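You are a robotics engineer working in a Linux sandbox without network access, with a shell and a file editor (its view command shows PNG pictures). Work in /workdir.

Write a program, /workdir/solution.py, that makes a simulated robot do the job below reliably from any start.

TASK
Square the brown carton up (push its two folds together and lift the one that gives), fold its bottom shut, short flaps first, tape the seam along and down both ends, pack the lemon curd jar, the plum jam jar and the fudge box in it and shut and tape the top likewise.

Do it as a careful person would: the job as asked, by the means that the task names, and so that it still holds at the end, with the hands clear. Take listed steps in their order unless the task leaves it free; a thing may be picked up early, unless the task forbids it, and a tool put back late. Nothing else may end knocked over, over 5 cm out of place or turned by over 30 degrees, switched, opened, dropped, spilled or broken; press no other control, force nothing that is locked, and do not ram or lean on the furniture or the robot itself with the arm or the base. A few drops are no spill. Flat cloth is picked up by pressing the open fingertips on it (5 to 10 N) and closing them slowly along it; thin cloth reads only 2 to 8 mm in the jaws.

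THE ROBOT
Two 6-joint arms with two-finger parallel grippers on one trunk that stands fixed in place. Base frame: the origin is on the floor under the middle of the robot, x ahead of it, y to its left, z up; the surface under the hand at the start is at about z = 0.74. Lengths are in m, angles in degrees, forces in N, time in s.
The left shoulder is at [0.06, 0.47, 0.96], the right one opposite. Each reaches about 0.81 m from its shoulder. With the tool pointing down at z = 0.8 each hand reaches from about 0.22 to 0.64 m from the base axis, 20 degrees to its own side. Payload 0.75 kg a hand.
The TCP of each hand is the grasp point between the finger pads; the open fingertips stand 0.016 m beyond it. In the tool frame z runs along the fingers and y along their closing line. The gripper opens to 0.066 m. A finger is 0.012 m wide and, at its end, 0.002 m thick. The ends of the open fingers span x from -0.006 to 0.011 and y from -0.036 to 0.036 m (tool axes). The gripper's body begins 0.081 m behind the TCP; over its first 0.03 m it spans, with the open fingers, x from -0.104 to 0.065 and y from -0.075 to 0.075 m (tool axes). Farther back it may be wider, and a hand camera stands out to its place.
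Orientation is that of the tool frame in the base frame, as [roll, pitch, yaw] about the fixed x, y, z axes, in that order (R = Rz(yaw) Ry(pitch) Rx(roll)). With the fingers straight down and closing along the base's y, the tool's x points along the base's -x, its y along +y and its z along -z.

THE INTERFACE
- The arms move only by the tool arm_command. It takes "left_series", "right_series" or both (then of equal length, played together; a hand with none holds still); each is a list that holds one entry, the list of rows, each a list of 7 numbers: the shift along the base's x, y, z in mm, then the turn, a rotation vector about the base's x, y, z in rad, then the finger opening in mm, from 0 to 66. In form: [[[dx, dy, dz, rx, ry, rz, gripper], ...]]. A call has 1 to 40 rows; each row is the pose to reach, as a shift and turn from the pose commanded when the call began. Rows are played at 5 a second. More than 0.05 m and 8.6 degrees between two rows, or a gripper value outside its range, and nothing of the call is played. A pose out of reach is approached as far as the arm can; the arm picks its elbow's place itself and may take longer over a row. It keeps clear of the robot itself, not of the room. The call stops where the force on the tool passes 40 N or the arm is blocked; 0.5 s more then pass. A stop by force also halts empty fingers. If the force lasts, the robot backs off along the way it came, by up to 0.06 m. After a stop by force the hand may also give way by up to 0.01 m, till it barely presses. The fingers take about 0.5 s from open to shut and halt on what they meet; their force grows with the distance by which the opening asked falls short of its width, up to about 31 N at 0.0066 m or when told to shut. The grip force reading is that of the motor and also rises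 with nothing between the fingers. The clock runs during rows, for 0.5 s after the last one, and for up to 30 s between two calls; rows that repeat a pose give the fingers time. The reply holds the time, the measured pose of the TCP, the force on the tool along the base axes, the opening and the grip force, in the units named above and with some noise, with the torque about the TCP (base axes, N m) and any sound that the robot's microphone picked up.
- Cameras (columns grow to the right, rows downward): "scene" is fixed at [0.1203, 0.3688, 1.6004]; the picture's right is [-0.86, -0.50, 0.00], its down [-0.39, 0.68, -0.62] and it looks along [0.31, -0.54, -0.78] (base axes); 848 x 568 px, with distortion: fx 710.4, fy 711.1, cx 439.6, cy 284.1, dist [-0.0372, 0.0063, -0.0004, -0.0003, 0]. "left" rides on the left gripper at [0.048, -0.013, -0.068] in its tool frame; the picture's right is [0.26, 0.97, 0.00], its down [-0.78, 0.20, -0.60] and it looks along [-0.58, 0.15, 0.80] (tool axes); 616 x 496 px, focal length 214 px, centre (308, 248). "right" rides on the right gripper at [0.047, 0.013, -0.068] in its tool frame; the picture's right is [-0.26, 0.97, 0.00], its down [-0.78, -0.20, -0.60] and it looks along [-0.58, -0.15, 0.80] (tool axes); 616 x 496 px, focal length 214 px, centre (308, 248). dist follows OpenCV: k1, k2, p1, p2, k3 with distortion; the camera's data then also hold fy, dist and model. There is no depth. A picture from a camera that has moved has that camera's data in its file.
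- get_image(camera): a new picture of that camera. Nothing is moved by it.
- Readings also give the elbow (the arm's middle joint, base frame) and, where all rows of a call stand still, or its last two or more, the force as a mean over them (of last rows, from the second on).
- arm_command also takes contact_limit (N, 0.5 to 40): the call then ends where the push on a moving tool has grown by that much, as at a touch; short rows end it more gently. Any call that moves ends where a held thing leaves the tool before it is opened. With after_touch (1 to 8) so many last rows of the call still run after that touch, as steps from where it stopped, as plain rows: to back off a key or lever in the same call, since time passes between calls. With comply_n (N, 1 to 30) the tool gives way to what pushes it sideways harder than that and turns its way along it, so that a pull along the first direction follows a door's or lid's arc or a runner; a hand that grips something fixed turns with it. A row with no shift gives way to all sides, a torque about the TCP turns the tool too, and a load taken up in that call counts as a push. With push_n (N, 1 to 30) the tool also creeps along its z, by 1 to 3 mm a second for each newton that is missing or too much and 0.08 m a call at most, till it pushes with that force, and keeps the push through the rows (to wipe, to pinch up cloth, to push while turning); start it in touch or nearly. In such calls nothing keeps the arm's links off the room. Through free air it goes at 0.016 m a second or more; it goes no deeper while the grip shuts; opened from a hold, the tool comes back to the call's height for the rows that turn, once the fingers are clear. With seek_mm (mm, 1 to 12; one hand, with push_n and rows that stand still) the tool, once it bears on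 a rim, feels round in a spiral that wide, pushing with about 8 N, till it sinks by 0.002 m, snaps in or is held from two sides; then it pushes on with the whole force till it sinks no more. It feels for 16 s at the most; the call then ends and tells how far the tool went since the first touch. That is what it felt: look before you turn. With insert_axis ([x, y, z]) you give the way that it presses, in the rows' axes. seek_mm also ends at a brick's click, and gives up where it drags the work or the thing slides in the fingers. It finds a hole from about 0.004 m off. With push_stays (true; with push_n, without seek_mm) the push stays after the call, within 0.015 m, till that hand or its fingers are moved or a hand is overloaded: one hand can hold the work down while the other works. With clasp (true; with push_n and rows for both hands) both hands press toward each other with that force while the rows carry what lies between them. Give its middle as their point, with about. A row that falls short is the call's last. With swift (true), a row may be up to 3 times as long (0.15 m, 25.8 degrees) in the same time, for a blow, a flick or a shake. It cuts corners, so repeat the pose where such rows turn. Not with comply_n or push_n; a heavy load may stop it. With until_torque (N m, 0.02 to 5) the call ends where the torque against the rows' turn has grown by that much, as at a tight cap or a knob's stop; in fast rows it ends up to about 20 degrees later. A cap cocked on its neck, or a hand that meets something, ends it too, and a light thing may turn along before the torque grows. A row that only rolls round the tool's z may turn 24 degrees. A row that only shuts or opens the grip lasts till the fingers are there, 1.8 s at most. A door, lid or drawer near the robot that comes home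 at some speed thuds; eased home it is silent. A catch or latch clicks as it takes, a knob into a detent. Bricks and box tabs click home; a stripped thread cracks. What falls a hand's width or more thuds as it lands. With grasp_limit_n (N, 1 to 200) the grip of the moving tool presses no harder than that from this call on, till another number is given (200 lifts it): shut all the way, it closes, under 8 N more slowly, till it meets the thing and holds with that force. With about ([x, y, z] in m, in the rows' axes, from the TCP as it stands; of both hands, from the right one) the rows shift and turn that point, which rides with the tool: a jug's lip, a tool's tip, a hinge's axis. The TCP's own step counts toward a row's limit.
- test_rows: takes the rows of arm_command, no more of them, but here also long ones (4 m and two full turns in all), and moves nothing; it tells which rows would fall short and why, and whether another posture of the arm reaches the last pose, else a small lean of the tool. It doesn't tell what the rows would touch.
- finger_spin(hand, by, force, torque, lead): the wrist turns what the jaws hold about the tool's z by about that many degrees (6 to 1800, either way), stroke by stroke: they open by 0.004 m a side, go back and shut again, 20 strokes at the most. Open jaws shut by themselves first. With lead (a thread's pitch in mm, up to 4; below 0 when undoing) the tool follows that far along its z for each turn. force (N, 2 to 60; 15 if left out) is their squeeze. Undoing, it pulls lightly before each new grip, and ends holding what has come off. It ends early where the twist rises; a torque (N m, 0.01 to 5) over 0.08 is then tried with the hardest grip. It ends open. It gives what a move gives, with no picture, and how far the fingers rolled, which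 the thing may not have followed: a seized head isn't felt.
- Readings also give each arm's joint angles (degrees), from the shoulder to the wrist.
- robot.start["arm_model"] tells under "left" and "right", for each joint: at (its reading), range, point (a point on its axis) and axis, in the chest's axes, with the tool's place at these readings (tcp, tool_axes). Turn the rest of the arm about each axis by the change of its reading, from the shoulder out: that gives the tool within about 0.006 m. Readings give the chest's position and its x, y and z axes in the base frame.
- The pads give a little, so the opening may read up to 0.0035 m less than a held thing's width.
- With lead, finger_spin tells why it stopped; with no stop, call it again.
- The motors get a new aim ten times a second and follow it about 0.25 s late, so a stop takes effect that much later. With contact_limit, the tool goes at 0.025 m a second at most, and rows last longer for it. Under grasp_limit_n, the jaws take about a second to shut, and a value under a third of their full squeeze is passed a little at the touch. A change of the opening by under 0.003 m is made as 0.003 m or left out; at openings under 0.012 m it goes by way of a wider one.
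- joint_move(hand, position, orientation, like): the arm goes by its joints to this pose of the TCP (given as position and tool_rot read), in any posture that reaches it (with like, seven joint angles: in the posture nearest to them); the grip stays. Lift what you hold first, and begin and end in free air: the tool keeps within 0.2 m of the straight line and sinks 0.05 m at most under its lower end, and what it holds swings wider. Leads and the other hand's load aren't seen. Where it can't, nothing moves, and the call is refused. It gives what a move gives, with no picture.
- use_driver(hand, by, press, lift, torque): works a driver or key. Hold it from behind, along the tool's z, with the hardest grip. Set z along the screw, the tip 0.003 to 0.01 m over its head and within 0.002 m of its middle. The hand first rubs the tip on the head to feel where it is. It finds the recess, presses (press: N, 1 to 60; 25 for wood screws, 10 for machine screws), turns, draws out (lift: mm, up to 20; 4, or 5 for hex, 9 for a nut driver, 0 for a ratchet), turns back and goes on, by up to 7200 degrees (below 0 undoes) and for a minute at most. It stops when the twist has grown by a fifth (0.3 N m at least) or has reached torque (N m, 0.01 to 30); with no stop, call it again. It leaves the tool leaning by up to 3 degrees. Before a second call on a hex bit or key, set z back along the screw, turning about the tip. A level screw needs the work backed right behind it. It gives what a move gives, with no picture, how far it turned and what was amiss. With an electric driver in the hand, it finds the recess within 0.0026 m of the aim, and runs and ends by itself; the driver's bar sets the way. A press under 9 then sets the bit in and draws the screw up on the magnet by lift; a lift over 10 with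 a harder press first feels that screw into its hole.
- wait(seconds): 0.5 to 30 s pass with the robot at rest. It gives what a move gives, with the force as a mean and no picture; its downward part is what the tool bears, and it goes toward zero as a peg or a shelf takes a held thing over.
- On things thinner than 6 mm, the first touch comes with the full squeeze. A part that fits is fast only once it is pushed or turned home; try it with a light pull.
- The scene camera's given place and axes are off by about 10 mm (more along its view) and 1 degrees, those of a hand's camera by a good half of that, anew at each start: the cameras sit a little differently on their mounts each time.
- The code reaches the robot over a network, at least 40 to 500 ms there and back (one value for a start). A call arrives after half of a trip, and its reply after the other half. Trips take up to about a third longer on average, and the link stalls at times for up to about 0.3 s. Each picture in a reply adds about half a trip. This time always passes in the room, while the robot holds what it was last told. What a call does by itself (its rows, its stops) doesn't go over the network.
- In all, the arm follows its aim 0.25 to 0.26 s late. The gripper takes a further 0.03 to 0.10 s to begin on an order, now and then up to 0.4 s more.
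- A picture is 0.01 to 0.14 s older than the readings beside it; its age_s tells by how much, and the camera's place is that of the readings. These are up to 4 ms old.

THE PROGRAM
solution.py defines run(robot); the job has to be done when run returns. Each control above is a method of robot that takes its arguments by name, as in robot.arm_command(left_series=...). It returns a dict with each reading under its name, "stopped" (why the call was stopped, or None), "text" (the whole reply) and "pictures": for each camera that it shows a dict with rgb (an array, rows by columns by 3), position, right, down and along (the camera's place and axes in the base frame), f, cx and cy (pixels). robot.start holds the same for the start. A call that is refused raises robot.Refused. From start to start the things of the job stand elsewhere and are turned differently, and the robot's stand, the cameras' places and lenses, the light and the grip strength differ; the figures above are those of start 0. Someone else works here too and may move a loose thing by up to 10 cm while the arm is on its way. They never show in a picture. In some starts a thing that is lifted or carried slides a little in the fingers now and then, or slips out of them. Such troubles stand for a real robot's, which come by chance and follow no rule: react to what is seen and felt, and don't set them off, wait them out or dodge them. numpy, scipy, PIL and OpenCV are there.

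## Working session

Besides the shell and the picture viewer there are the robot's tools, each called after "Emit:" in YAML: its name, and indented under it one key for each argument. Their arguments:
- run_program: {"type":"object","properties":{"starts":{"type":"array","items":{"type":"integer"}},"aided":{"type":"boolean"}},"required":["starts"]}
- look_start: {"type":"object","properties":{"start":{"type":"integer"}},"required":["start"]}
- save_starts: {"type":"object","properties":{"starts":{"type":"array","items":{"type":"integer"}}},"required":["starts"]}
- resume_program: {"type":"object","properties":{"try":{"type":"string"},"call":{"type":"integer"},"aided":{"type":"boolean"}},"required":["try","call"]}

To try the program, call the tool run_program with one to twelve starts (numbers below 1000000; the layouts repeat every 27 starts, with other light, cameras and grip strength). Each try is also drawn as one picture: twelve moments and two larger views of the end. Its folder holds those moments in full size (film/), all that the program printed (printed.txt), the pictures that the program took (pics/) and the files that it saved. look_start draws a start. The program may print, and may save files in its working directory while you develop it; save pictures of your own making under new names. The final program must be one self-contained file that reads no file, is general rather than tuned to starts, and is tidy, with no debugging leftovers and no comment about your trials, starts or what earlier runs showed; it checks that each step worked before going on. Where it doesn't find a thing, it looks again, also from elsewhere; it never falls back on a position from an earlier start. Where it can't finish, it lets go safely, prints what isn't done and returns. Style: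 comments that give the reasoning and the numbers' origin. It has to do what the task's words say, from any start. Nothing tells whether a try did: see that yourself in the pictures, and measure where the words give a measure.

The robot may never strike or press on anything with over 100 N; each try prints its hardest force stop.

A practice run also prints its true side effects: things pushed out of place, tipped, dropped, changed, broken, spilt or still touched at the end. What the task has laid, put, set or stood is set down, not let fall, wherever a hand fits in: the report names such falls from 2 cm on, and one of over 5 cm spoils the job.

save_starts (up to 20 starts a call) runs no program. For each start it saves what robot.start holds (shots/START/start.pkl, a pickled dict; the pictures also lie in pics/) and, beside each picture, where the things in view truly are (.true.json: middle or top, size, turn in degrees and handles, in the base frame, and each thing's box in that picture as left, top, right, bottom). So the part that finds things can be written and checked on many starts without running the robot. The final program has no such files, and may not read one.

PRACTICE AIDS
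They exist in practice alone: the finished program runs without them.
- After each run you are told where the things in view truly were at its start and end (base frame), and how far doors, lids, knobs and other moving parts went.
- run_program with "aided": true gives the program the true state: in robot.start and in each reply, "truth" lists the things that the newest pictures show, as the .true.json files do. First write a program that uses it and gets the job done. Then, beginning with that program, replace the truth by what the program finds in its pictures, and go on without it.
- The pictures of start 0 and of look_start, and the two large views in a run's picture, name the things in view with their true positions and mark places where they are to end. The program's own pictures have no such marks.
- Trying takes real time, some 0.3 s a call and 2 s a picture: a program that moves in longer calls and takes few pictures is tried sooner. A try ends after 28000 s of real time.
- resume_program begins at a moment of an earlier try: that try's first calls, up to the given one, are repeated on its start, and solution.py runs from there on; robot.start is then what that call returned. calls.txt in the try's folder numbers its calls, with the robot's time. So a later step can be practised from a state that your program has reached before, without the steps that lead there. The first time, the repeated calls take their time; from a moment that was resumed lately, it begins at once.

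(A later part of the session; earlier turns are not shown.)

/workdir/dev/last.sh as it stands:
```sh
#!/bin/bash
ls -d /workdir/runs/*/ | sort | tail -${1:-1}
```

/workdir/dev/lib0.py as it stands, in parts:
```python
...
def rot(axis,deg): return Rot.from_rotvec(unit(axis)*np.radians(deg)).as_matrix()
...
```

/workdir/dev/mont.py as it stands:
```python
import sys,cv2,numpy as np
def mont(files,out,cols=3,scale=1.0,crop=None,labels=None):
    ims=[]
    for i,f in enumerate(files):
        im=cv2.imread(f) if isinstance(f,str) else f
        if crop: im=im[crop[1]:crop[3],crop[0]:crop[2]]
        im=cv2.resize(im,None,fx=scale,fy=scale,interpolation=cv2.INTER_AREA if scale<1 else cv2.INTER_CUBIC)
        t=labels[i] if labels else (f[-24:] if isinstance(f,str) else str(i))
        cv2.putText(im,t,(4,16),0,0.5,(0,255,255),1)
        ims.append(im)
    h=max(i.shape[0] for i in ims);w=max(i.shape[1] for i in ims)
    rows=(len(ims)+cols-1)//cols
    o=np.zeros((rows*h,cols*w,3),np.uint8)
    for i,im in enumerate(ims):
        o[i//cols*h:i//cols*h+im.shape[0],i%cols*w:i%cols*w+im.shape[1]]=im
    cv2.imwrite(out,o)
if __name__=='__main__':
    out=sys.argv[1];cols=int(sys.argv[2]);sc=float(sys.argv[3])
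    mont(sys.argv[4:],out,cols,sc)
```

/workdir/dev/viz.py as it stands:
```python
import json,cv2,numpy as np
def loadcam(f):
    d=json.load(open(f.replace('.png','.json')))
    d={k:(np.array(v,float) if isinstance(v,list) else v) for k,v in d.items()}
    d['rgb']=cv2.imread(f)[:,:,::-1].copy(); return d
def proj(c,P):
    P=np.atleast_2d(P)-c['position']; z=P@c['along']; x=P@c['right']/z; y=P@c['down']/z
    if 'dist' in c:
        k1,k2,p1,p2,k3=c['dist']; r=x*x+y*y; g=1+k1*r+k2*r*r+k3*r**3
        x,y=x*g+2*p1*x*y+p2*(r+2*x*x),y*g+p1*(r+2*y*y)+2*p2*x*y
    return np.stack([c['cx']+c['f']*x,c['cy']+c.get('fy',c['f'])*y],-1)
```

Emit:
run_program:
  starts: [11]
  aided: true

```text
start 11: the program ran to its end; ended at 51 s after 33 calls; force stops 0; side effects: none; picture: runs/010_start11/film.png
truly, at the start (base frame, m): brown carton middle [0.494, -0.057, 0.742], turned -88.0 degrees; lemon curd jar middle [0.336, 0.157, 0.772], turned 67.0 degrees; brown carton inside top [0.452, -0.058, 0.818], turned -88.0 degrees; plum jam jar middle [0.69, 0.217, 0.772], turned 40.0 degrees; fudge box middle [0.558, 0.223, 0.757], turned 90.0 degrees; brown carton left bottom flap middle [0.411, -0.029, 0.748], turned to 0.0 degrees (shut 90.0, open 0.0); brown carton front bottom flap middle [0.408, -0.06, 0.742], turned to 0.0 degrees (shut 90.0, open 0.0); brown carton back bottom flap middle [0.413, -0.209, 0.751], turned to 0.0 degrees (shut 90.0, open 0.0); brown carton left wall middle [0.493, -0.027, 0.748], turned to 2.0 degrees (shut 90.0, open 0.0); brown carton right bottom flap middle [0.418, -0.239, 0.744], turned to -0.0 degrees (shut 90.0, open 0.0); brown carton back wall middle [0.499, -0.207, 0.751], turned to 178.0 degrees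 (shut 90.0, open 0.0); brown carton left top flap middle [0.576, -0.024, 0.748], turned to 0.0 degrees (shut 90.0, open 0.0); brown carton right wall middle [0.5, -0.237, 0.744], turned to 2.0 degrees (shut 90.0, open 0.0); brown carton front top flap middle [0.581, -0.054, 0.742], turned to 0.0 degrees (shut 90.0, open 0.0); brown carton back top flap middle [0.586, -0.204, 0.751], turned to 0.0 degrees (shut 90.0, open 0.0)
truly, at the end (base frame, m): brown carton middle [0.492, -0.07, 0.742], turned -88.0 degrees; lemon curd jar middle [0.336, 0.157, 0.772], turned 67.0 degrees; brown carton inside top [0.45, -0.072, 0.818], turned -88.0 degrees; plum jam jar middle [0.69, 0.217, 0.772], turned 40.0 degrees; fudge box middle [0.558, 0.223, 0.757], turned 90.0 degrees; brown carton right wall middle [0.497, -0.202, 0.814], turned to 70.3 degrees (shut 90.0, open 0.0); brown carton right bottom flap middle [0.415, -0.205, 0.814], turned to -0.0 degrees (shut 90.0, open 0.0); brown carton right top flap middle [0.58, -0.198, 0.814], turned to -0.0 degrees (shut 90.0, open 0.0); brown carton back wall middle [0.494, -0.12, 0.887], turned to 109.7 degrees (shut 90.0, open 0.0); brown carton back bottom flap middle [0.408, -0.124, 0.887], turned to 0.0 degrees (shut 90.0, open 0.0); brown carton back top flap middle [0.58, -0.117, 0.887], turned to 0.0 degrees (shut 90.0, open 0.0); red tape gun middle [0.549, -0.487, 0.769], turned -13.0 degrees; brown carton left wall middle [0.489, 0.012, 0.815], turned to 70.3 degrees (shut 90.0, open 0.0); brown carton left top flap middle [0.571, 0.015, 0.815], turned to 0.0 degrees (shut 90.0, open 0.0); brown carton left bottom flap middle [0.406, 0.008, 0.815], turned to 0.0 degrees (shut 90.0, open 0.0); brown carton front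 bottom flap middle [0.406, -0.073, 0.742], turned to 0.1 degrees (shut 90.0, open 0.0)
truly, parts that move: brown carton left bottom flap turns from 90 (shut) to 0 (open) degrees: 0 at the start, 0 to 0 on the way, 0 at the end; brown carton front bottom flap turns from 90 (shut) to 0 (open) degrees: 0 at the start, 0 to 0.1 on the way, 0.1 at the end; brown carton back bottom flap turns from 90 (shut) to 0 (open) degrees: 0 at the start, 0 to 0 on the way, 0 at the end; brown carton left wall turns from 90 (shut) to 0 (open) degrees: 2 at the start, 2 to 129.2 on the way, 70.3 at the end; brown carton right bottom flap turns from 90 (shut) to 0 (open) degrees: -0 at the start, -0 to -0 on the way, -0 at the end; brown carton back wall turns from 90 (shut) to 0 (open) degrees: 178 at the start, 50.8 to 178 on the way, 109.7 at the end; brown carton left top flap turns from 90 (shut) to 0 (open) degrees: 0 at the start, 0 to 0 on the way, 0 at the end; brown carton right wall turns from 90 (shut) to 0 (open) degrees: 2 at the start, 2 to 129.2 on the way, 70.3 at the end
```

```bash
cd /workdir; d=$(dev/last.sh); cut -c1-190 $d/out.txt;  python3 dev/mont.py v/a.png 2 0.8 $(ls $d/pics/*.png | tail -2)
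```

```text
[1] above t=3.3 l: p=[490  69 786] e=[-2 -1  3] F=[ 2 -1  2] w=0 r: p=[ 505 -338  787] e=[-2 -1  4] F=[2 0 2] w=0  C[0.494, -0.057, 0.742] yaw-88.0 tilt0 lw=2 rw=2 
[2] down t=5.1 l: p=[488  71 752] e=[-5  2  1] F=[-8  5  6] w=0 r: p=[ 502 -339  756] e=[-5 -1 10] F=[-12  -4  16] w=0  C[0.494, -0.057, 0.742] yaw-88.0 tilt0 lw=2 rw=2 
[9] F 8 0 t=11.7 l: p=[494  59 754] e=[19 24 -5] F=[3 6 4] w=0 r: p=[ 500 -326  764] e=[  2 -27  -9] F=[ 9 -8  0] w=0  C[0.492, -0.058, 0.742] yaw-90.0 tilt0 lw=2 
[10] F 8 0.02 t=13.1 l: p=[494  59 754] e=[19 24 -5] F=[2 7 4] w=0 r: p=[ 501 -325  784] e=[  3 -26  -9] F=[ 7 -6 -6] w=0  C[0.493, -0.057, 0.748] yaw-89.0 tilt3 lw=2 
[11] F 11 0.02 t=14.1 l: p=[494  59 754] e=[26 33 -8] F=[6 7 2] w=0 r: p=[ 499 -325  785] e=[  5 -36  -9] F=[  3 -12  -3] w=0  C[0.492, -0.058, 0.746] yaw-90.0 tilt2 lw=6 
[12] al 15 t=14.9 l: p=[494  59 754] e=[ 26  33 -10] F=[7 6 1] w=0 r: p=[ 501 -322  794] e=[  8 -37  -8] F=[  8 -11  -4] w=0  C[0.492, -0.058, 0.742] yaw-89.0 tilt0 lw=13 
[13] al 30 t=16.3 l: p=[493  60 754] e=[18 25 -7] F=[2 8 1] w=0 r: p=[ 498 -309  828] e=[  3 -29  -9] F=[ 0 -9 -2] w=0  C[0.492, -0.058, 0.742] yaw-89.0 tilt0 lw=27 
[14] al 45 t=17.6 l: p=[492  61 752] e=[12 20 -6] F=[3 4 0] w=0 r: p=[ 500 -287  859] e=[  4 -23  -8] F=[-2 -7  0] w=0  C[0.492, -0.057, 0.742] yaw-89.0 tilt0 lw=41 
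[15] al 60 t=19.0 l: p=[491  61 752] e=[ 9 17 -6] F=[1 5 2] w=0 r: p=[ 502 -257  886] e=[  6 -21  -4] F=[-2 -7  3] w=0  C[0.492, -0.057, 0.742] yaw-89.0 tilt0 lw=57 
[16] al 75 t=20.4 l: p=[491  61 752] e=[ 7 14 -5] F=[1 4 3] w=0 r: p=[ 501 -220  904] e=[  5 -16   0] F=[-1 -4  4] w=0  C[0.493, -0.057, 0.742] yaw-88.0 tilt0 lw=73 
[17] al 86 t=21.7 l: p=[491  61 752] e=[ 5 11 -4] F=[3 2 2] w=0 r: p=[ 497 -187  912] e=[ 1 -8  3] F=[-5 -4  5] w=0  C[0.491, -0.058, 0.743] yaw-89.0 tilt1 lw=86 
[18] press t=22.5 l: p=[491  61 752] e=[ 3  7 -3] F=[0 2 2] w=0 r: p=[ 497 -184  912] e=[ 3 -6  8] F=[-4 -3  6] w=0  C[0.491, -0.058, 0.743] yaw-89.0 tilt1 lw=87 
[19] left off t=24.1 l: p=[483  75 752] e=[ -9  -5 -10] F=[ 7 -8 -3] w=0 r: p=[ 497 -184  912] e=[ 3 -6  8] F=[-4 -4  6] w=0  C[0.491, -0.058, 0.742] yaw-89.0 tilt0 lw=86 
[20] left off t=26.3 l: p=[487 210 988] e=[ -1   0 -14] F=[ 1 -1 -4] w=0 r: p=[ 497 -184  912] e=[ 3 -6  8] F=[-2 -3  7] w=0  C[0.491, -0.058, 0.742] yaw-89.0 tilt0 lw=86 
[21] al 95 t=27.3 l: p=[487 210 989] e=[ -1   0 -14] F=[ 1  0 -4] w=0 r: p=[ 496 -164  912] e=[ 1 -4 10] F=[-6 -4  9] w=0  C[0.491, -0.058, 0.742] yaw-89.0 tilt0 lw=94 
[22] al 105 t=28.5 l: p=[487 210 989] e=[ -1   0 -13] F=[ 1  0 -3] w=0 r: p=[ 496 -137  908] e=[ 0 -1 11] F=[-6 -2  7] w=0  C[0.491, -0.058, 0.742] yaw-89.0 tilt0 lw=104 
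[23] al 115 t=29.7 l: p=[487 210 990] e=[  0   0 -13] F=[ 1  0 -3] w=0 r: p=[ 489 -108  897] e=[-7  6  9] F=[-5 -2  8] w=0  C[0.491, -0.058, 0.742] yaw-89.0 tilt0 lw=117 
[24] al 125 t=30.9 l: p=[487 210 990] e=[  0   0 -12] F=[ 6 -2 -2] w=0 r: p=[490 -90 880] e=[-6  3  5] F=[-7 -2  6] w=0  C[0.491, -0.068, 0.742] yaw-88.0 tilt0 lw=129 
[26] back 115 t=32.4 l: p=[487 210 990] e=[  0   0 -12] F=[ 5 -2 -2] w=0 r: p=[ 496 -111  890] e=[-3  2 -9] F=[ 9  7 -1] w=0  C[0.492, -0.076, 0.742] yaw-88.0 tilt0 rw=123 lw=123 
[27] back 100 t=34.0 l: p=[487 210 991] e=[  0   0 -12] F=[ 4 -2 -2] w=0 r: p=[ 499 -146  918] e=[ -1   0 -12] F=[11  5 -2] w=0  C[0.492, -0.07, 0.742] yaw-88.0 tilt0 rw=79 lw=79 
[28] back 85 t=35.6 l: p=[487 210 991] e=[  0   0 -11] F=[ 5 -1 -2] w=0 r: p=[ 501 -191  921] e=[  0   0 -10] F=[10  3 -3] w=0  C[0.492, -0.07, 0.742] yaw-88.0 tilt0 rw=70 lw=70 
[29] back 70 t=37.3 l: p=[487 210 992] e=[ -1   0 -11] F=[ 4 -2 -2] w=0 r: p=[ 502 -235  914] e=[-1 -1 -9] F=[10  3 -3] w=0  C[0.492, -0.07, 0.742] yaw-88.0 tilt0 rw=70 lw=70 
[30] back 55 t=38.9 l: p=[487 210 992] e=[ -1   0 -11] F=[ 4 -1 -2] w=0 r: p=[ 503 -274  898] e=[-1 -1 -4] F=[ 6  1 -1] w=0  C[0.492, -0.07, 0.742] yaw-88.0 tilt0 rw=70 lw=70 
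[31] off t=40.7 l: p=[487 210 992] e=[  0   0 -10] F=[ 4 -1 -2] w=0 r: p=[ 501 -311  924] e=[ -5   1 -11] F=[-1  1 -4] w=0  C[0.492, -0.07, 0.742] yaw-88.0 tilt0 rw=70 lw=70 
[32] wait t=51.2 l: p=[487 210 994] e=[-1  0 -9] F=[ 3 -2 -1] w=0 r: p=[ 502 -311  927] e=[-4  0 -8] F=[ 4 -1 -2] w=0  C[0.492, -0.07, 0.742] yaw-88.0 tilt0 rw=70 lw=70 
```

```bash
cd /workdir; python3 - <<'E'
import sys; sys.path.insert(0,'dev')
from viz import *; from lib0 import *; from mont import mont
ims=[]
c0=np.array([0.464,-0.499,0]); R=rot([0,0,1],31)
for f,z in (('005',0.794),('007',0.794),('012',0.784)):
    c=loadcam(f'runs/003_start1/pics/{f}_right.png')
    s=.0003
    Y,X=np.meshgrid(np.arange(.09,-.09,-s),np.arange(-.18,.18,s),indexing='ij')
    P=c0+X.reshape(-1,1)*R[:,0]+Y.reshape(-1,1)*R[:,1]+[0,0,z]
    uv=proj(c,P).reshape(*X.shape,2).astype('float32')
    im=cv2.remap(c['rgb'][:,:,::-1].copy(),uv[...,0],uv[...,1],cv2.INTER_CUBIC); im=(255*(im/255.)**0.7).astype('uint8')
    for a in range(-80,81,20):
        y=int((.09-a/1000)/s); cv2.line(im,(0,y),(1300,y),(0,200,0),1); cv2.putText(im,str(a),(0,y),0,.5,(0,0,255))
    for a in range(-160,180,20):
        x=int((.18+a/1000)/s); cv2.line(im,(x,0),(x,900),(0,200,0),1); cv2.putText(im,str(a),(x,30),0,.5,(0,0,255))
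    ims.append(im)
mont(ims,'v/a.png',1,0.9)
E
```

```text
(no output)
```

View /workdir/v/a.png

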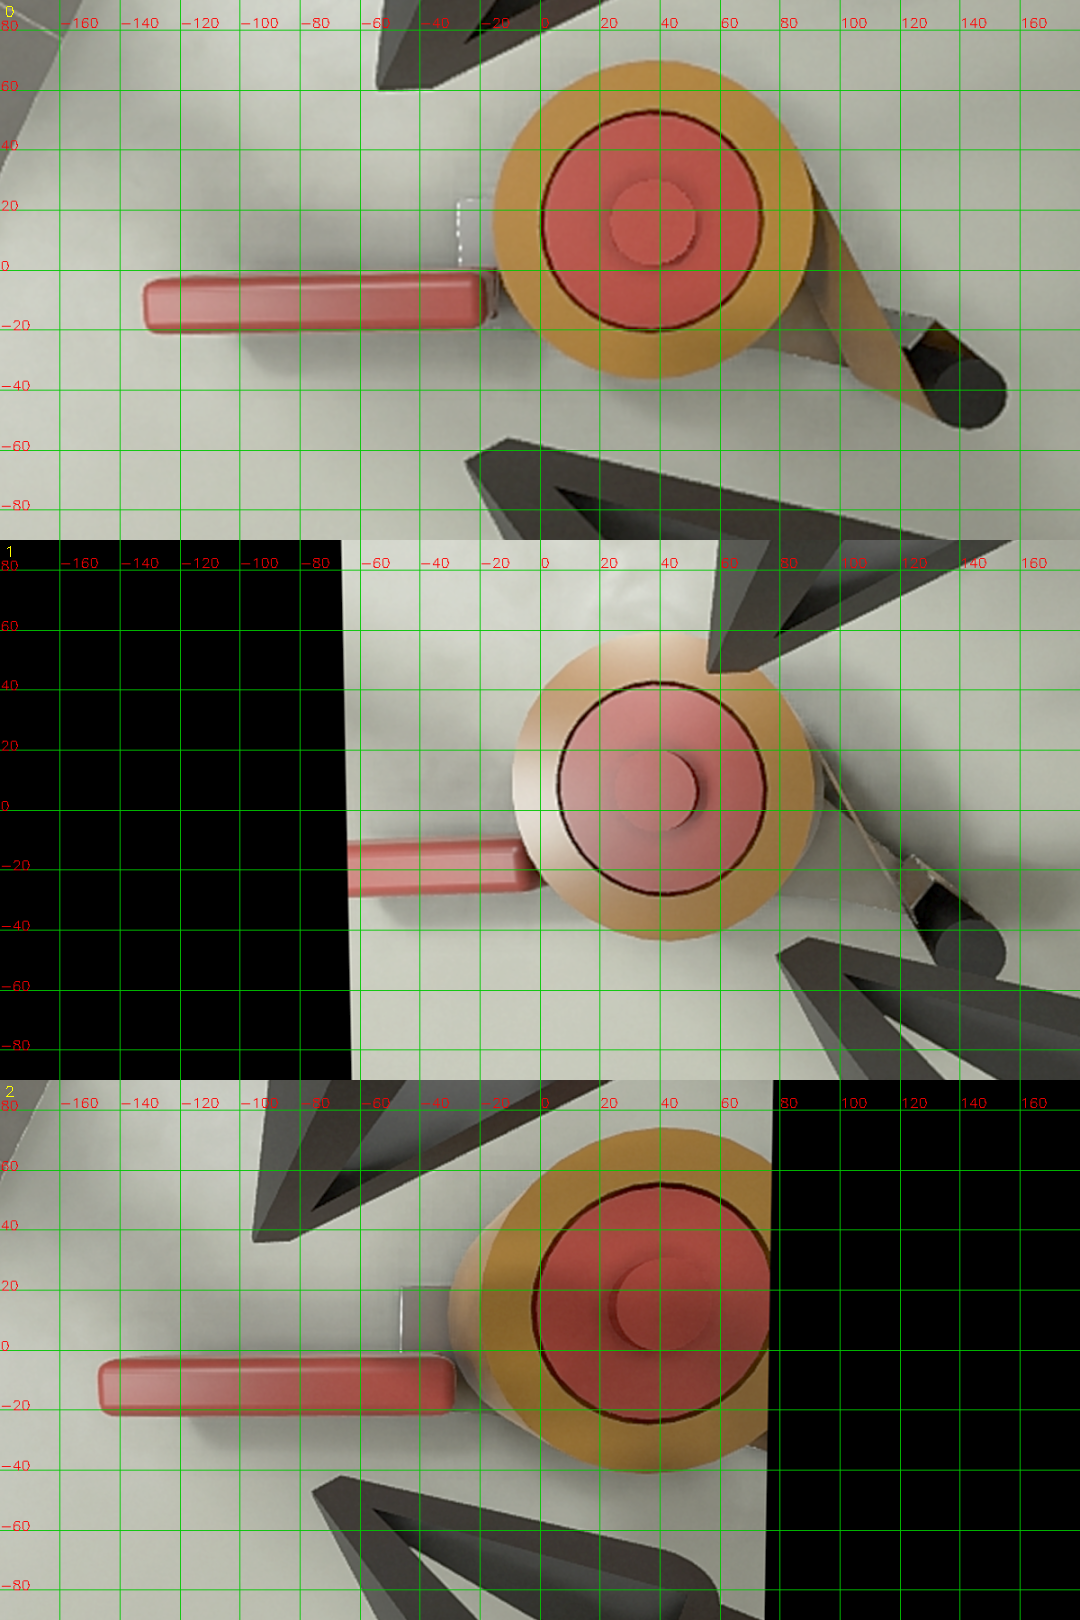

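```bash
cd /workdir; ls; ls dev runs; cat dev/lib0.py; cat dev/harness.py; cat dev/mk.sh
```

```text
__pycache__
dev
pics
runs
shots
solution.py
start0
v
dev:
e1.py
e2.py
e3.py
e4.py
fitk.py
harness.py
last.sh
lib0.py
mk.sh
mont.py
viz.py

runs:
003_start1
004_start1
005_start1
006_start1
007_start1
008_start1
009_start1
010_start11
import numpy as np, cv2, time, json, pickle
from scipy.spatial.transform import Rotation as Rot, Slerp
np.set_printoptions(precision=4, suppress=True, linewidth=160)
def unit(v):
    v=np.asarray(v,float); return v/np.linalg.norm(v)
def frame(z,y):
    z=unit(z); y=np.asarray(y,float); y=unit(y-z*(y@z)); return np.column_stack([np.cross(y,z),y,z])
def rot(axis,deg): return Rot.from_rotvec(unit(axis)*np.radians(deg)).as_matrix()
DOWN=frame([0,0,-1],[0,1,0])
LOG=[]
class Bot:
    def __init__(s,robot):
        s.r=robot; s.last=robot.start; s.n=0
        s.grip={h:min(66,robot.start[h+'_gripper_width']*1000) for h in('left','right')}
        s.cmd={h:s.pose(h) for h in('left','right')}
    def pose(s,h):
        return np.array(s.last[h+'_position'],float),Rot.from_euler('xyz',s.last[h+'_tool_rot'],degrees=True).as_matrix()
    def take(s,r):
        if 'left_position' in r: s.last=r
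        s.n+=1
        return r
    def show(s,tag=''):
        r=s.last
        for h in('left','right'):
            print(f"[{s.n}] {tag} t={r['time']} {h[0]} p={r[h+'_position']} rot={r[h+'_tool_rot']} F={r[h+'_wrist_force']} w={r[h+'_gripper_width']} ff={r[h+'_finger_force']} q={r[h+'_joint angles']} err={(s.pose(h)[0]-s.cmd[h][0])*1000}")
        if r.get('stopped'): print('   STOPPED',r['stopped'])
    def truth(s,r=None,sub=''):
        for t in (r or s.last).get('truth',[]):
            if sub in t['name']: print('    ',{k:v for k,v in t.items() if k not in('box','moves','shut_open')})
    def pic(s,cam):
        r=s.take(s.r.get_image(camera=cam)); return r
    def go(s,left=None,right=None,v=0.2,w=35,hold=0,**kw):
        """left/right: list of (p,R,grip) way points"""
        ways={h:x for h,x in(('left',left),('right',right)) if x is not None}
        ways={h:(x if isinstance(x,list) else [x]) for h,x in ways.items()}
        n=max(len(x) for x in ways.values())
        cur={h:(s.cmd[h][0],s.cmd[h][1],s.grip[h]) for h in ways}
        rows={h:[] for h in ways}
        for i in range(n):
            nxt={}
            k=1
            for h in ways:
                t=ways[h][min(i,len(ways[h])-1)]
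                t=tuple(t)+(None,)*(3-len(t))
                t=tuple(cur[h][j] if t[j] is None else t[j] for j in range(3))
                nxt[h]=(np.array(t[0],float),t[1],t[2])
                d=np.linalg.norm(nxt[h][0]-cur[h][0]); a=np.degrees(Rot.from_matrix(nxt[h][1]@cur[h][1].T).magnitude())
                k=max(k,int(np.ceil(max(d/(v*0.2),a/(w*0.2))-1e-6)))
            for h in ways:
                rv=Rot.from_matrix(nxt[h][1]@cur[h][1].T).as_rotvec()
                for j in range(1,k+1):
                    f=j/k
                    rows[h].append((cur[h][0]+f*(nxt[h][0]-cur[h][0]),Rot.from_rotvec(rv*f).as_matrix()@cur[h][1],nxt[h][2]))
            cur=nxt
        for h in ways: rows[h]+= [rows[h][-1]]*hold
        N=len(next(iter(rows.values())))
        for a in range(0,N,40):
            args={}
            for h in ways:
                p0,R0=s.cmd[h]
                args[h+'_series']=[[[*map(float,(p-p0)*1000),*map(float,Rot.from_matrix(R@R0.T).as_rotvec()),float(g)] for p,R,g in rows[h][a:a+40]]]
            r=s.take(s.r.arm_command(**args,**kw))
            for h in ways:
                p,R,g=rows[h][a:a+40][-1]
                s.cmd[h]=(p,R); s.grip[h]=g
            if r['stopped']:
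                print('STOP:',r['stopped'])
                for h in SIDE: s.cmd[h]=s.pose(h)
                break
            LOG.append(({k:v for k,v in r.items() if k!='pictures'},dict(s.cmd)))
            pickle.dump(LOG,open('log.pkl','wb'))
        return r
SIDE={'left':1,'right':-1}
def Rz(a): c,s=np.cos(a),np.sin(a); return np.array([[c,-s,0],[s,c,0],[0,0,1]])
def Ry(a): c,s=np.cos(a),np.sin(a); return np.array([[c,0,s],[0,1,0],[-s,0,c]])
def fk(h,q):
    q=np.radians(q); m=-SIDE[h]
    A=Rz(m*q[0]); p=np.array([0.06,0.47*SIDE[h],0.96])+A@Ry(q[1])@[0.06,0,0.3]
    B=A@Ry(q[1]+q[3]); p=p+B@[0,0,0.3]
    R=B@Rz(m*q[4])@Ry(q[5])@Rz(m*q[6])
    return p+R@[0,0,0.1997],R
def ik(h,p,R,flip=False):
    m=-SIDE[h]; w=np.asarray(p)-R@[0,0,0.1997]-[0.06,0.47*SIDE[h],0.96]
    hd=np.arctan2(w[1],w[0]); r=np.hypot(w[0],w[1]); d=np.hypot(r,w[2]); a=np.hypot(.06,.3); off=np.arctan2(.06,.3)
    c=(d*d-a*a-.09)/(2*a*.3)
    if abs(c)>1: return None
    e=np.arccos(c); q2=np.arctan2(r,w[2])-np.arctan2(.3*np.sin(e),a+.3*c)-off; q4=e+off
    W=(Rz(hd)@Ry(q2+q4)).T@R
    s=-1 if flip else 1
    q6=s*np.arccos(np.clip(W[2,2],-1,1)); q5=np.arctan2(s*W[1,2],s*W[0,2]); q7=np.arctan2(s*W[2,1],-s*W[2,0])
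    return np.degrees([m*hd,q2,0,q4,m*q5,q6,m*q7])
def T(r,name):
    for t in r.get('truth',[]):
        if t['name']==name: return t
def state(r):
    o=''
    for t in r.get('truth',[]):
        n=t['name']
        if n=='brown carton': o+=f"C{t['centre']} yaw{t['yaw']} tilt{t['tilt']} "
        elif 'now' in t and (abs(t['now'])>1) and 'back wall' not in n: o+=''.join(w[0] for w in n.split()[2:])+f"={t['now']:.0f} "
    return o
def brief(b,tag,hs=('left','right')):
    r=b.last; o=f"[{b.n}] {tag} t={r['time']} "
    for h in hs:
        o+=f"{h[0]}: p={np.round(np.array(r[h+'_position'])*1000).astype(int)} e={np.round((b.pose(h)[0]-b.cmd[h][0])*1000).astype(int)} F={np.round(r[h+'_wrist_force']).astype(int)} w={r[h+'_gripper_width']*1000:.0f} "
    extra=[l for l in r['text'].split('\n') if l and not l.startswith(("left","right","time","chest","stops so far"))]
    print(o,state(r),*extra)

def jac(h,q):
    p,R=fk(h,q); J=np.zeros((6,7))
    for i in (0,1,3,4,5,6):
        d=np.array(q,float); d[i]+=0.01; p2,R2=fk(h,d)
        J[:3,i]=(p2-p)/np.radians(.01); J[3:,i]=Rot.from_matrix(R2@R.T).as_rotvec()/np.radians(.01)
    return J
KJ=np.array([68,140,1,250,40,55,5.])
def loaded(h,p,R,F,M=(0,0,0)):
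    q=ik(h,p,R); tau=jac(h,q).T@np.r_[F,M]
    return fk(h,q+np.degrees(tau/KJ))

# ---------------- practice harness (not part of the final program) ----------------
import pickle as _pk, builtins as _bi, traceback as _tb, os as _os
_out=open('out.txt','w',buffering=1)
def print(*a,**k): _bi.print(*a,file=_out,**k)
def _pack(r):
    r=dict(r)
    if 'pictures' in r: r['pictures']={c:dict(p,rgb=cv2.imencode('.png',p['rgb'],[cv2.IMWRITE_PNG_COMPRESSION,1])[1]) for c,p in r['pictures'].items()}
    return r
def _unpack(r):
    r=dict(r)
    if 'pictures' in r: r['pictures']={c:dict(p,rgb=cv2.imdecode(p['rgb'],1)) for c,p in r['pictures'].items()}
    return r
def _load(d):
    L=[]
    with open(d+'/rec.pkl','rb') as f:
        while True:
            try: L.append(_pk.load(f))
            except EOFError: return L
def _same(a,b):
    if isinstance(a,dict): return a.keys()==b.keys() and all(_same(a[k],b[k]) for k in a)
    if isinstance(a,(str,bool)) or a is None: return a==b
    return np.shape(a)==np.shape(b) and np.allclose(a,b,atol=0.05)
class _Rec:
    def __init__(s,robot,resume):
        s.r=robot; s.Refused=robot.Refused; s.f=open('rec.pkl','wb'); s.n=0; s.old=[]
        s.start=robot.start
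        if resume:
            s.old=_load('/workdir/runs/'+resume[0])[:resume[1]+1]; s.start=_unpack(s.old[0][2])
        _pk.dump(('start',{},_pack(s.start)),s.f)
    def __getattr__(s,name):
        def call(**kw):
            s.n+=1
            if s.n<len(s.old):
                nm,k,r=s.old[s.n]
                if nm!=name: raise RuntimeError(f'replay differs at call {s.n}: {nm} / {name}')
                if not _same(k,kw): print(f'!! replay args differ at call {s.n}')
                _pk.dump((nm,k,r),s.f); s.f.flush()
                if s.n==len(s.old)-1: print('======== live from here')
                return _unpack(r)
            try: r=getattr(s.r,name)(**kw)
            except s.Refused as e:
                s.n-=1; print('REFUSED',name,e); raise
            _pk.dump((name,kw,_pack(r)),s.f); s.f.flush()
            return r
        return call
_run=run
def run(robot):
    global REC
    REC=_Rec(robot,RESUME)
    try: _run(REC)
    except Exception: print(_tb.format_exc()); _bi.print(_tb.format_exc()[-600:])
#!/bin/bash
# mk.sh "files" [try call]
cd /workdir
( cat $1; if [ -n "$2" ]; then echo "RESUME=('$2',$3)"; else echo "RESUME=None"; fi; cat dev/harness.py ) > solution.py
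python3 -m py_compile solution.py
```

```bash
cd /workdir; cat dev/e3.py; cat dev/e4.py; cat dev/mont.py; cat dev/viz.py; cat shots/0/pics/000_scene.true.json
```

```text
Z=np.array([0,0,1.])
def alpha(b):
    for n in ('left','right'):
        t=T(b.last,f'brown carton {n} wall')
        if t: return t['now']
    return 180-T(b.last,'brown carton back wall')['now']
def square(b):
    C=T(b.last,'brown carton'); c=np.array(C['centre']); a=np.radians(C['yaw'])
    u=np.array([np.cos(a),np.sin(a),0]); n=np.cross(Z,u); c[2]=0.74
    LF=c-0.105*u; H=c+0.105*u; RF=H+0.15*u
    th=np.radians(38)
    RL=frame(u*np.sin(th)-Z*np.cos(th),-Z)
    RR=frame(-u*np.sin(th)-Z*np.cos(th),Z)
    tipL=RL@[0.003,0,0.016]; tipR=RR@[0.003,0,0.016]
    pl=LF-0.012*u-tipL; pr=RF+0.016*u-tipR
    b.go(left=[(pl+0.15*Z,RL,0),(pl+0.03*Z,RL)],right=[(pr+0.15*Z,RR,0),(pr+0.03*Z,RR)]); brief(b,'above')
    b.go(left=(pl-0.002*Z,RL),right=(pr-0.006*Z,RR),v=0.03); brief(b,f'down')
    zl=b.pose('left')[0][2]; zr=b.pose('right')[0][2]
    b.pic('scene')
    pl[2]=zl+0.0007; pr[2]=zr+0.0062
    def servo(tl,tr,k=3):
        for i in range(k):
            b.go(left=(b.cmd['left'][0]+(tl-b.pose('left')[0]),RL),right=(b.cmd['right'][0]+(tr-b.pose('right')[0]),RR),v=0.03)
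    servo(pl+0.002*Z,pr+0.002*Z,2)
    pl=pl+0.010*u; pr=pr-0.012*u
    servo(pl,pr)
    ol=b.cmd['left'][0]-b.pose('left')[0]; orr=b.cmd['right'][0]-b.pose('right')[0]
    for F,up in ((8,0),(8,0.02),(11,0.02),(14,0.02),(17,0.02),(19,0.02)):
        b.go(left=loaded('left',pl+ol*Z,RL,F*u),right=loaded('right',pr+orr*Z+up*Z,RR,-F*u),v=0.03); brief(b,f'F {F} {up}')
        if alpha(b)>4: break
    arc=lambda al: pr+0.15*(u*(np.cos(np.radians(al))-1)+Z*np.sin(np.radians(al)))
    for al,F in ((15,11),(30,8),(45,6),(60,5),(75,4),(86,3)):
        t=arc(al)
        b.go(left=loaded('left',pl,RL,F*u),right=loaded('right',t,RR,-F*unit(t-pl)),v=0.05); brief(b,f'al {al}')
    b.go(left=loaded('left',pl,RL,2*u),right=loaded('right',t,RR,-4*Z-3*u),v=0.05); brief(b,f'press')
    b.go(left=[(pl-0.02*u+0.01*Z,RL)],v=0.03); brief(b,f'left off')
    b.go(left=[(pl-0.04*u+0.1*Z,RL),(pl-0.15*u+0.25*Z,RL)]); brief(b,f'left off')
    for al in (95,105,115,125):
        t=arc(al); b.go(right=loaded('right',t,RR,-4*unit(t-arc(0)+0.15*u)-2*u),v=0.05); brief(b,f'al {al}')
    b.pic('scene')
    for al in (115,100,85,70,55):
        t=arc(al); b.go(right=(t+0.02*unit(t-arc(0)+0.15*u)*(al<110),RR),v=0.05); brief(b,f'back {al}')
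    b.go(right=(t+0.05*Z+0.05*u,RR),v=0.05); brief(b,'off')
    b.take(b.r.wait(seconds=10)); brief(b,'wait')
    b.pic('scene')
def run(robot):
    b=Bot(robot); square(b)
def look(h,campos,target,up):
    al=unit(np.array(target)-campos); ri=unit(np.cross(al,up)); dn=np.cross(al,ri); s=SIDE[h]
    C=np.column_stack([ri,dn,al])
    T=np.column_stack([[s*0.26,0.97,0],[-0.78,s*0.2,-0.6],[-0.58,s*0.15,0.8]])
    u,_,vt=np.linalg.svd(C@T.T); R=u@vt
    return campos-R@np.array([0.047,-s*0.013,-0.068]),R
def run(robot):
    b=Bot(robot)
    C=T(robot.start,'brown carton'); c=np.array(C['centre']); a=np.radians(C['yaw'])
    u=np.array([np.cos(a),np.sin(a),0]); Z=np.array([0,0,1.]); n=np.cross(Z,u); c[2]=0.74
    LF=c-0.105*u; H=c+0.105*u; RF=H+0.15*u
    th=np.radians(48)
    R=frame(n*np.sin(th)-Z*np.cos(th),-u)
    for P in (RF+0.02*u-0.07*n,RF+0.045*u-0.03*n,RF-0.07*u-0.11*n):
        p=P+0.045*Z
        b.go(right=[(p+0.08*Z,R),(p,R)]); brief(b,'x'); b.pic('right')
    print('\n'*1500)
import sys,cv2,numpy as np
def mont(files,out,cols=3,scale=1.0,crop=None,labels=None):
    ims=[]
    for i,f in enumerate(files):
        im=cv2.imread(f) if isinstance(f,str) else f
        if crop: im=im[crop[1]:crop[3],crop[0]:crop[2]]
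        im=cv2.resize(im,None,fx=scale,fy=scale,interpolation=cv2.INTER_AREA if scale<1 else cv2.INTER_CUBIC)
        t=labels[i] if labels else (f[-24:] if isinstance(f,str) else str(i))
        cv2.putText(im,t,(4,16),0,0.5,(0,255,255),1)
        ims.append(im)
    h=max(i.shape[0] for i in ims);w=max(i.shape[1] for i in ims)
    rows=(len(ims)+cols-1)//cols
    o=np.zeros((rows*h,cols*w,3),np.uint8)
    for i,im in enumerate(ims):
        o[i//cols*h:i//cols*h+im.shape[0],i%cols*w:i%cols*w+im.shape[1]]=im
    cv2.imwrite(out,o)
if __name__=='__main__':
    out=sys.argv[1];cols=int(sys.argv[2]);sc=float(sys.argv[3])
    mont(sys.argv[4:],out,cols,sc)
import json,cv2,numpy as np
def loadcam(f):
    d=json.load(open(f.replace('.png','.json')))
    d={k:(np.array(v,float) if isinstance(v,list) else v) for k,v in d.items()}
    d['rgb']=cv2.imread(f)[:,:,::-1].copy(); return d
def proj(c,P):
    P=np.atleast_2d(P)-c['position']; z=P@c['along']; x=P@c['right']/z; y=P@c['down']/z
    if 'dist' in c:
        k1,k2,p1,p2,k3=c['dist']; r=x*x+y*y; g=1+k1*r+k2*r*r+k3*r**3
        x,y=x*g+2*p1*x*y+p2*(r+2*x*x),y*g+p1*(r+2*y*y)+2*p2*x*y
    return np.stack([c['cx']+c['f']*x,c['cy']+c.get('fy',c['f'])*y],-1)
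{"time_s": 0.0, "things": [{"name": "brown carton", "centre": [0.396, -0.131, 0.742], "size": [0.21, 0.096, 0.004], "yaw": -110.0, "tilt": 0, "foot_top_z": [0.74, 0.743], "box": [365, 337, 492, 400]}, {"name": "lemon curd jar", "centre": [0.314, 0.042, 0.772], "size": [0.053, 0.053, 0.064], "yaw": 162.0, "tilt": 0, "foot_top_z": [0.74, 0.804], "box": [408, 420, 452, 478]}, {"name": "brown carton inside", "top": [0.356, -0.117, 0.818], "size": [0.198, 0.138], "yaw": -110.0}, {"name": "plum jam jar", "centre": [0.558, 0.129, 0.772], "size": [0.053, 0.053, 0.064], "yaw": -64.0, "tilt": 0, "foot_top_z": [0.74, 0.804], "box": [208, 383, 250, 441]}, {"name": "fudge box", "centre": [0.434, 0.211, 0.757], "size": [0.09, 0.05, 0.035], "yaw": -163.0, "tilt": 0, "foot_top_z": [0.74, 0.775], "box": [226, 484, 262, 541]}, {"name": "brown carton left bottom flap", "centre": [0.329, -0.075, 0.748], "handles": [[0.293, -0.087, 0.749]], "moves": "turns", "axis": [-0.34, -0.94, 0.03], "pivot": [0.365, -0.088, 0.748], "now": 0.0, "shut_open": [90.0, 0.0], "box": [406, 337, 522, 430]}, {"name": "brown carton left wall", "centre": [0.406, -0.103, 0.748], "moves": "turns", "axis": [-0.94, 0.34, 0.0], "pivot": [0.381, -0.173, 0.749], "now": 2.0, "shut_open": [90.0, 0.0], "box": [366, 297, 487, 397]}, {"name": "brown carton front bottom flap", "centre": [0.315, -0.102, 0.742], "handles": [[0.298, -0.06, 0.742]], "moves": "turns", "axis": [0.34, 0.94, 0.0], "pivot": [0.351, -0.115, 0.742], "now": 0.0, "shut_open": [90.0, 0.0], "box": [409, 339, 554, 433]}, {"name": "brown carton back bottom flap", "centre": [0.264, -0.243, 0.751], "handles": [[0.224, -0.264, 0.751]], "moves": "turns", "axis": [-0.34, -0.94, 0.0], "pivot": [0.3, -0.256, 0.751], "now": 0.0, "shut_open": [90.0, 0.0], "box": [491, 267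, 625, 373]}, {"name": "brown carton back wall", "centre": [0.345, -0.272, 0.751], "moves": "turns", "axis": [-0.94, 0.34, 0.0], "pivot": [0.309, -0.371, 0.749], "now": 178.0, "shut_open": [90.0, 0.0], "box": [446, 229, 590, 338]}, {"name": "brown carton left top flap", "centre": [0.484, -0.131, 0.748], "handles": [[0.512, -0.141, 0.748]], "moves": "turns", "axis": [0.34, 0.94, -0.03], "pivot": [0.448, -0.118, 0.748], "now": 0.0, "shut_open": [90.0, 0.0], "box": [353, 267, 446, 351]}, {"name": "brown carton front top flap", "centre": [0.477, -0.16, 0.742], "handles": [[0.505, -0.17, 0.742]], "moves": "turns", "axis": [-0.34, -0.94, 0.0], "pivot": [0.441, -0.147, 0.742], "now": 0.0, "shut_open": [90.0, 0.0], "box": [355, 266, 446, 351]}, {"name": "brown carton back top flap", "centre": [0.426, -0.301, 0.751], "handles": [[0.454, -0.311, 0.751]], "moves": "turns", "axis": [0.34, 0.94, 0.0], "pivot": [0.39, -0.288, 0.751], "now": 0.0, "shut_open": [90.0, 0.0], "box": [417, 207, 545, 294]}]}
```

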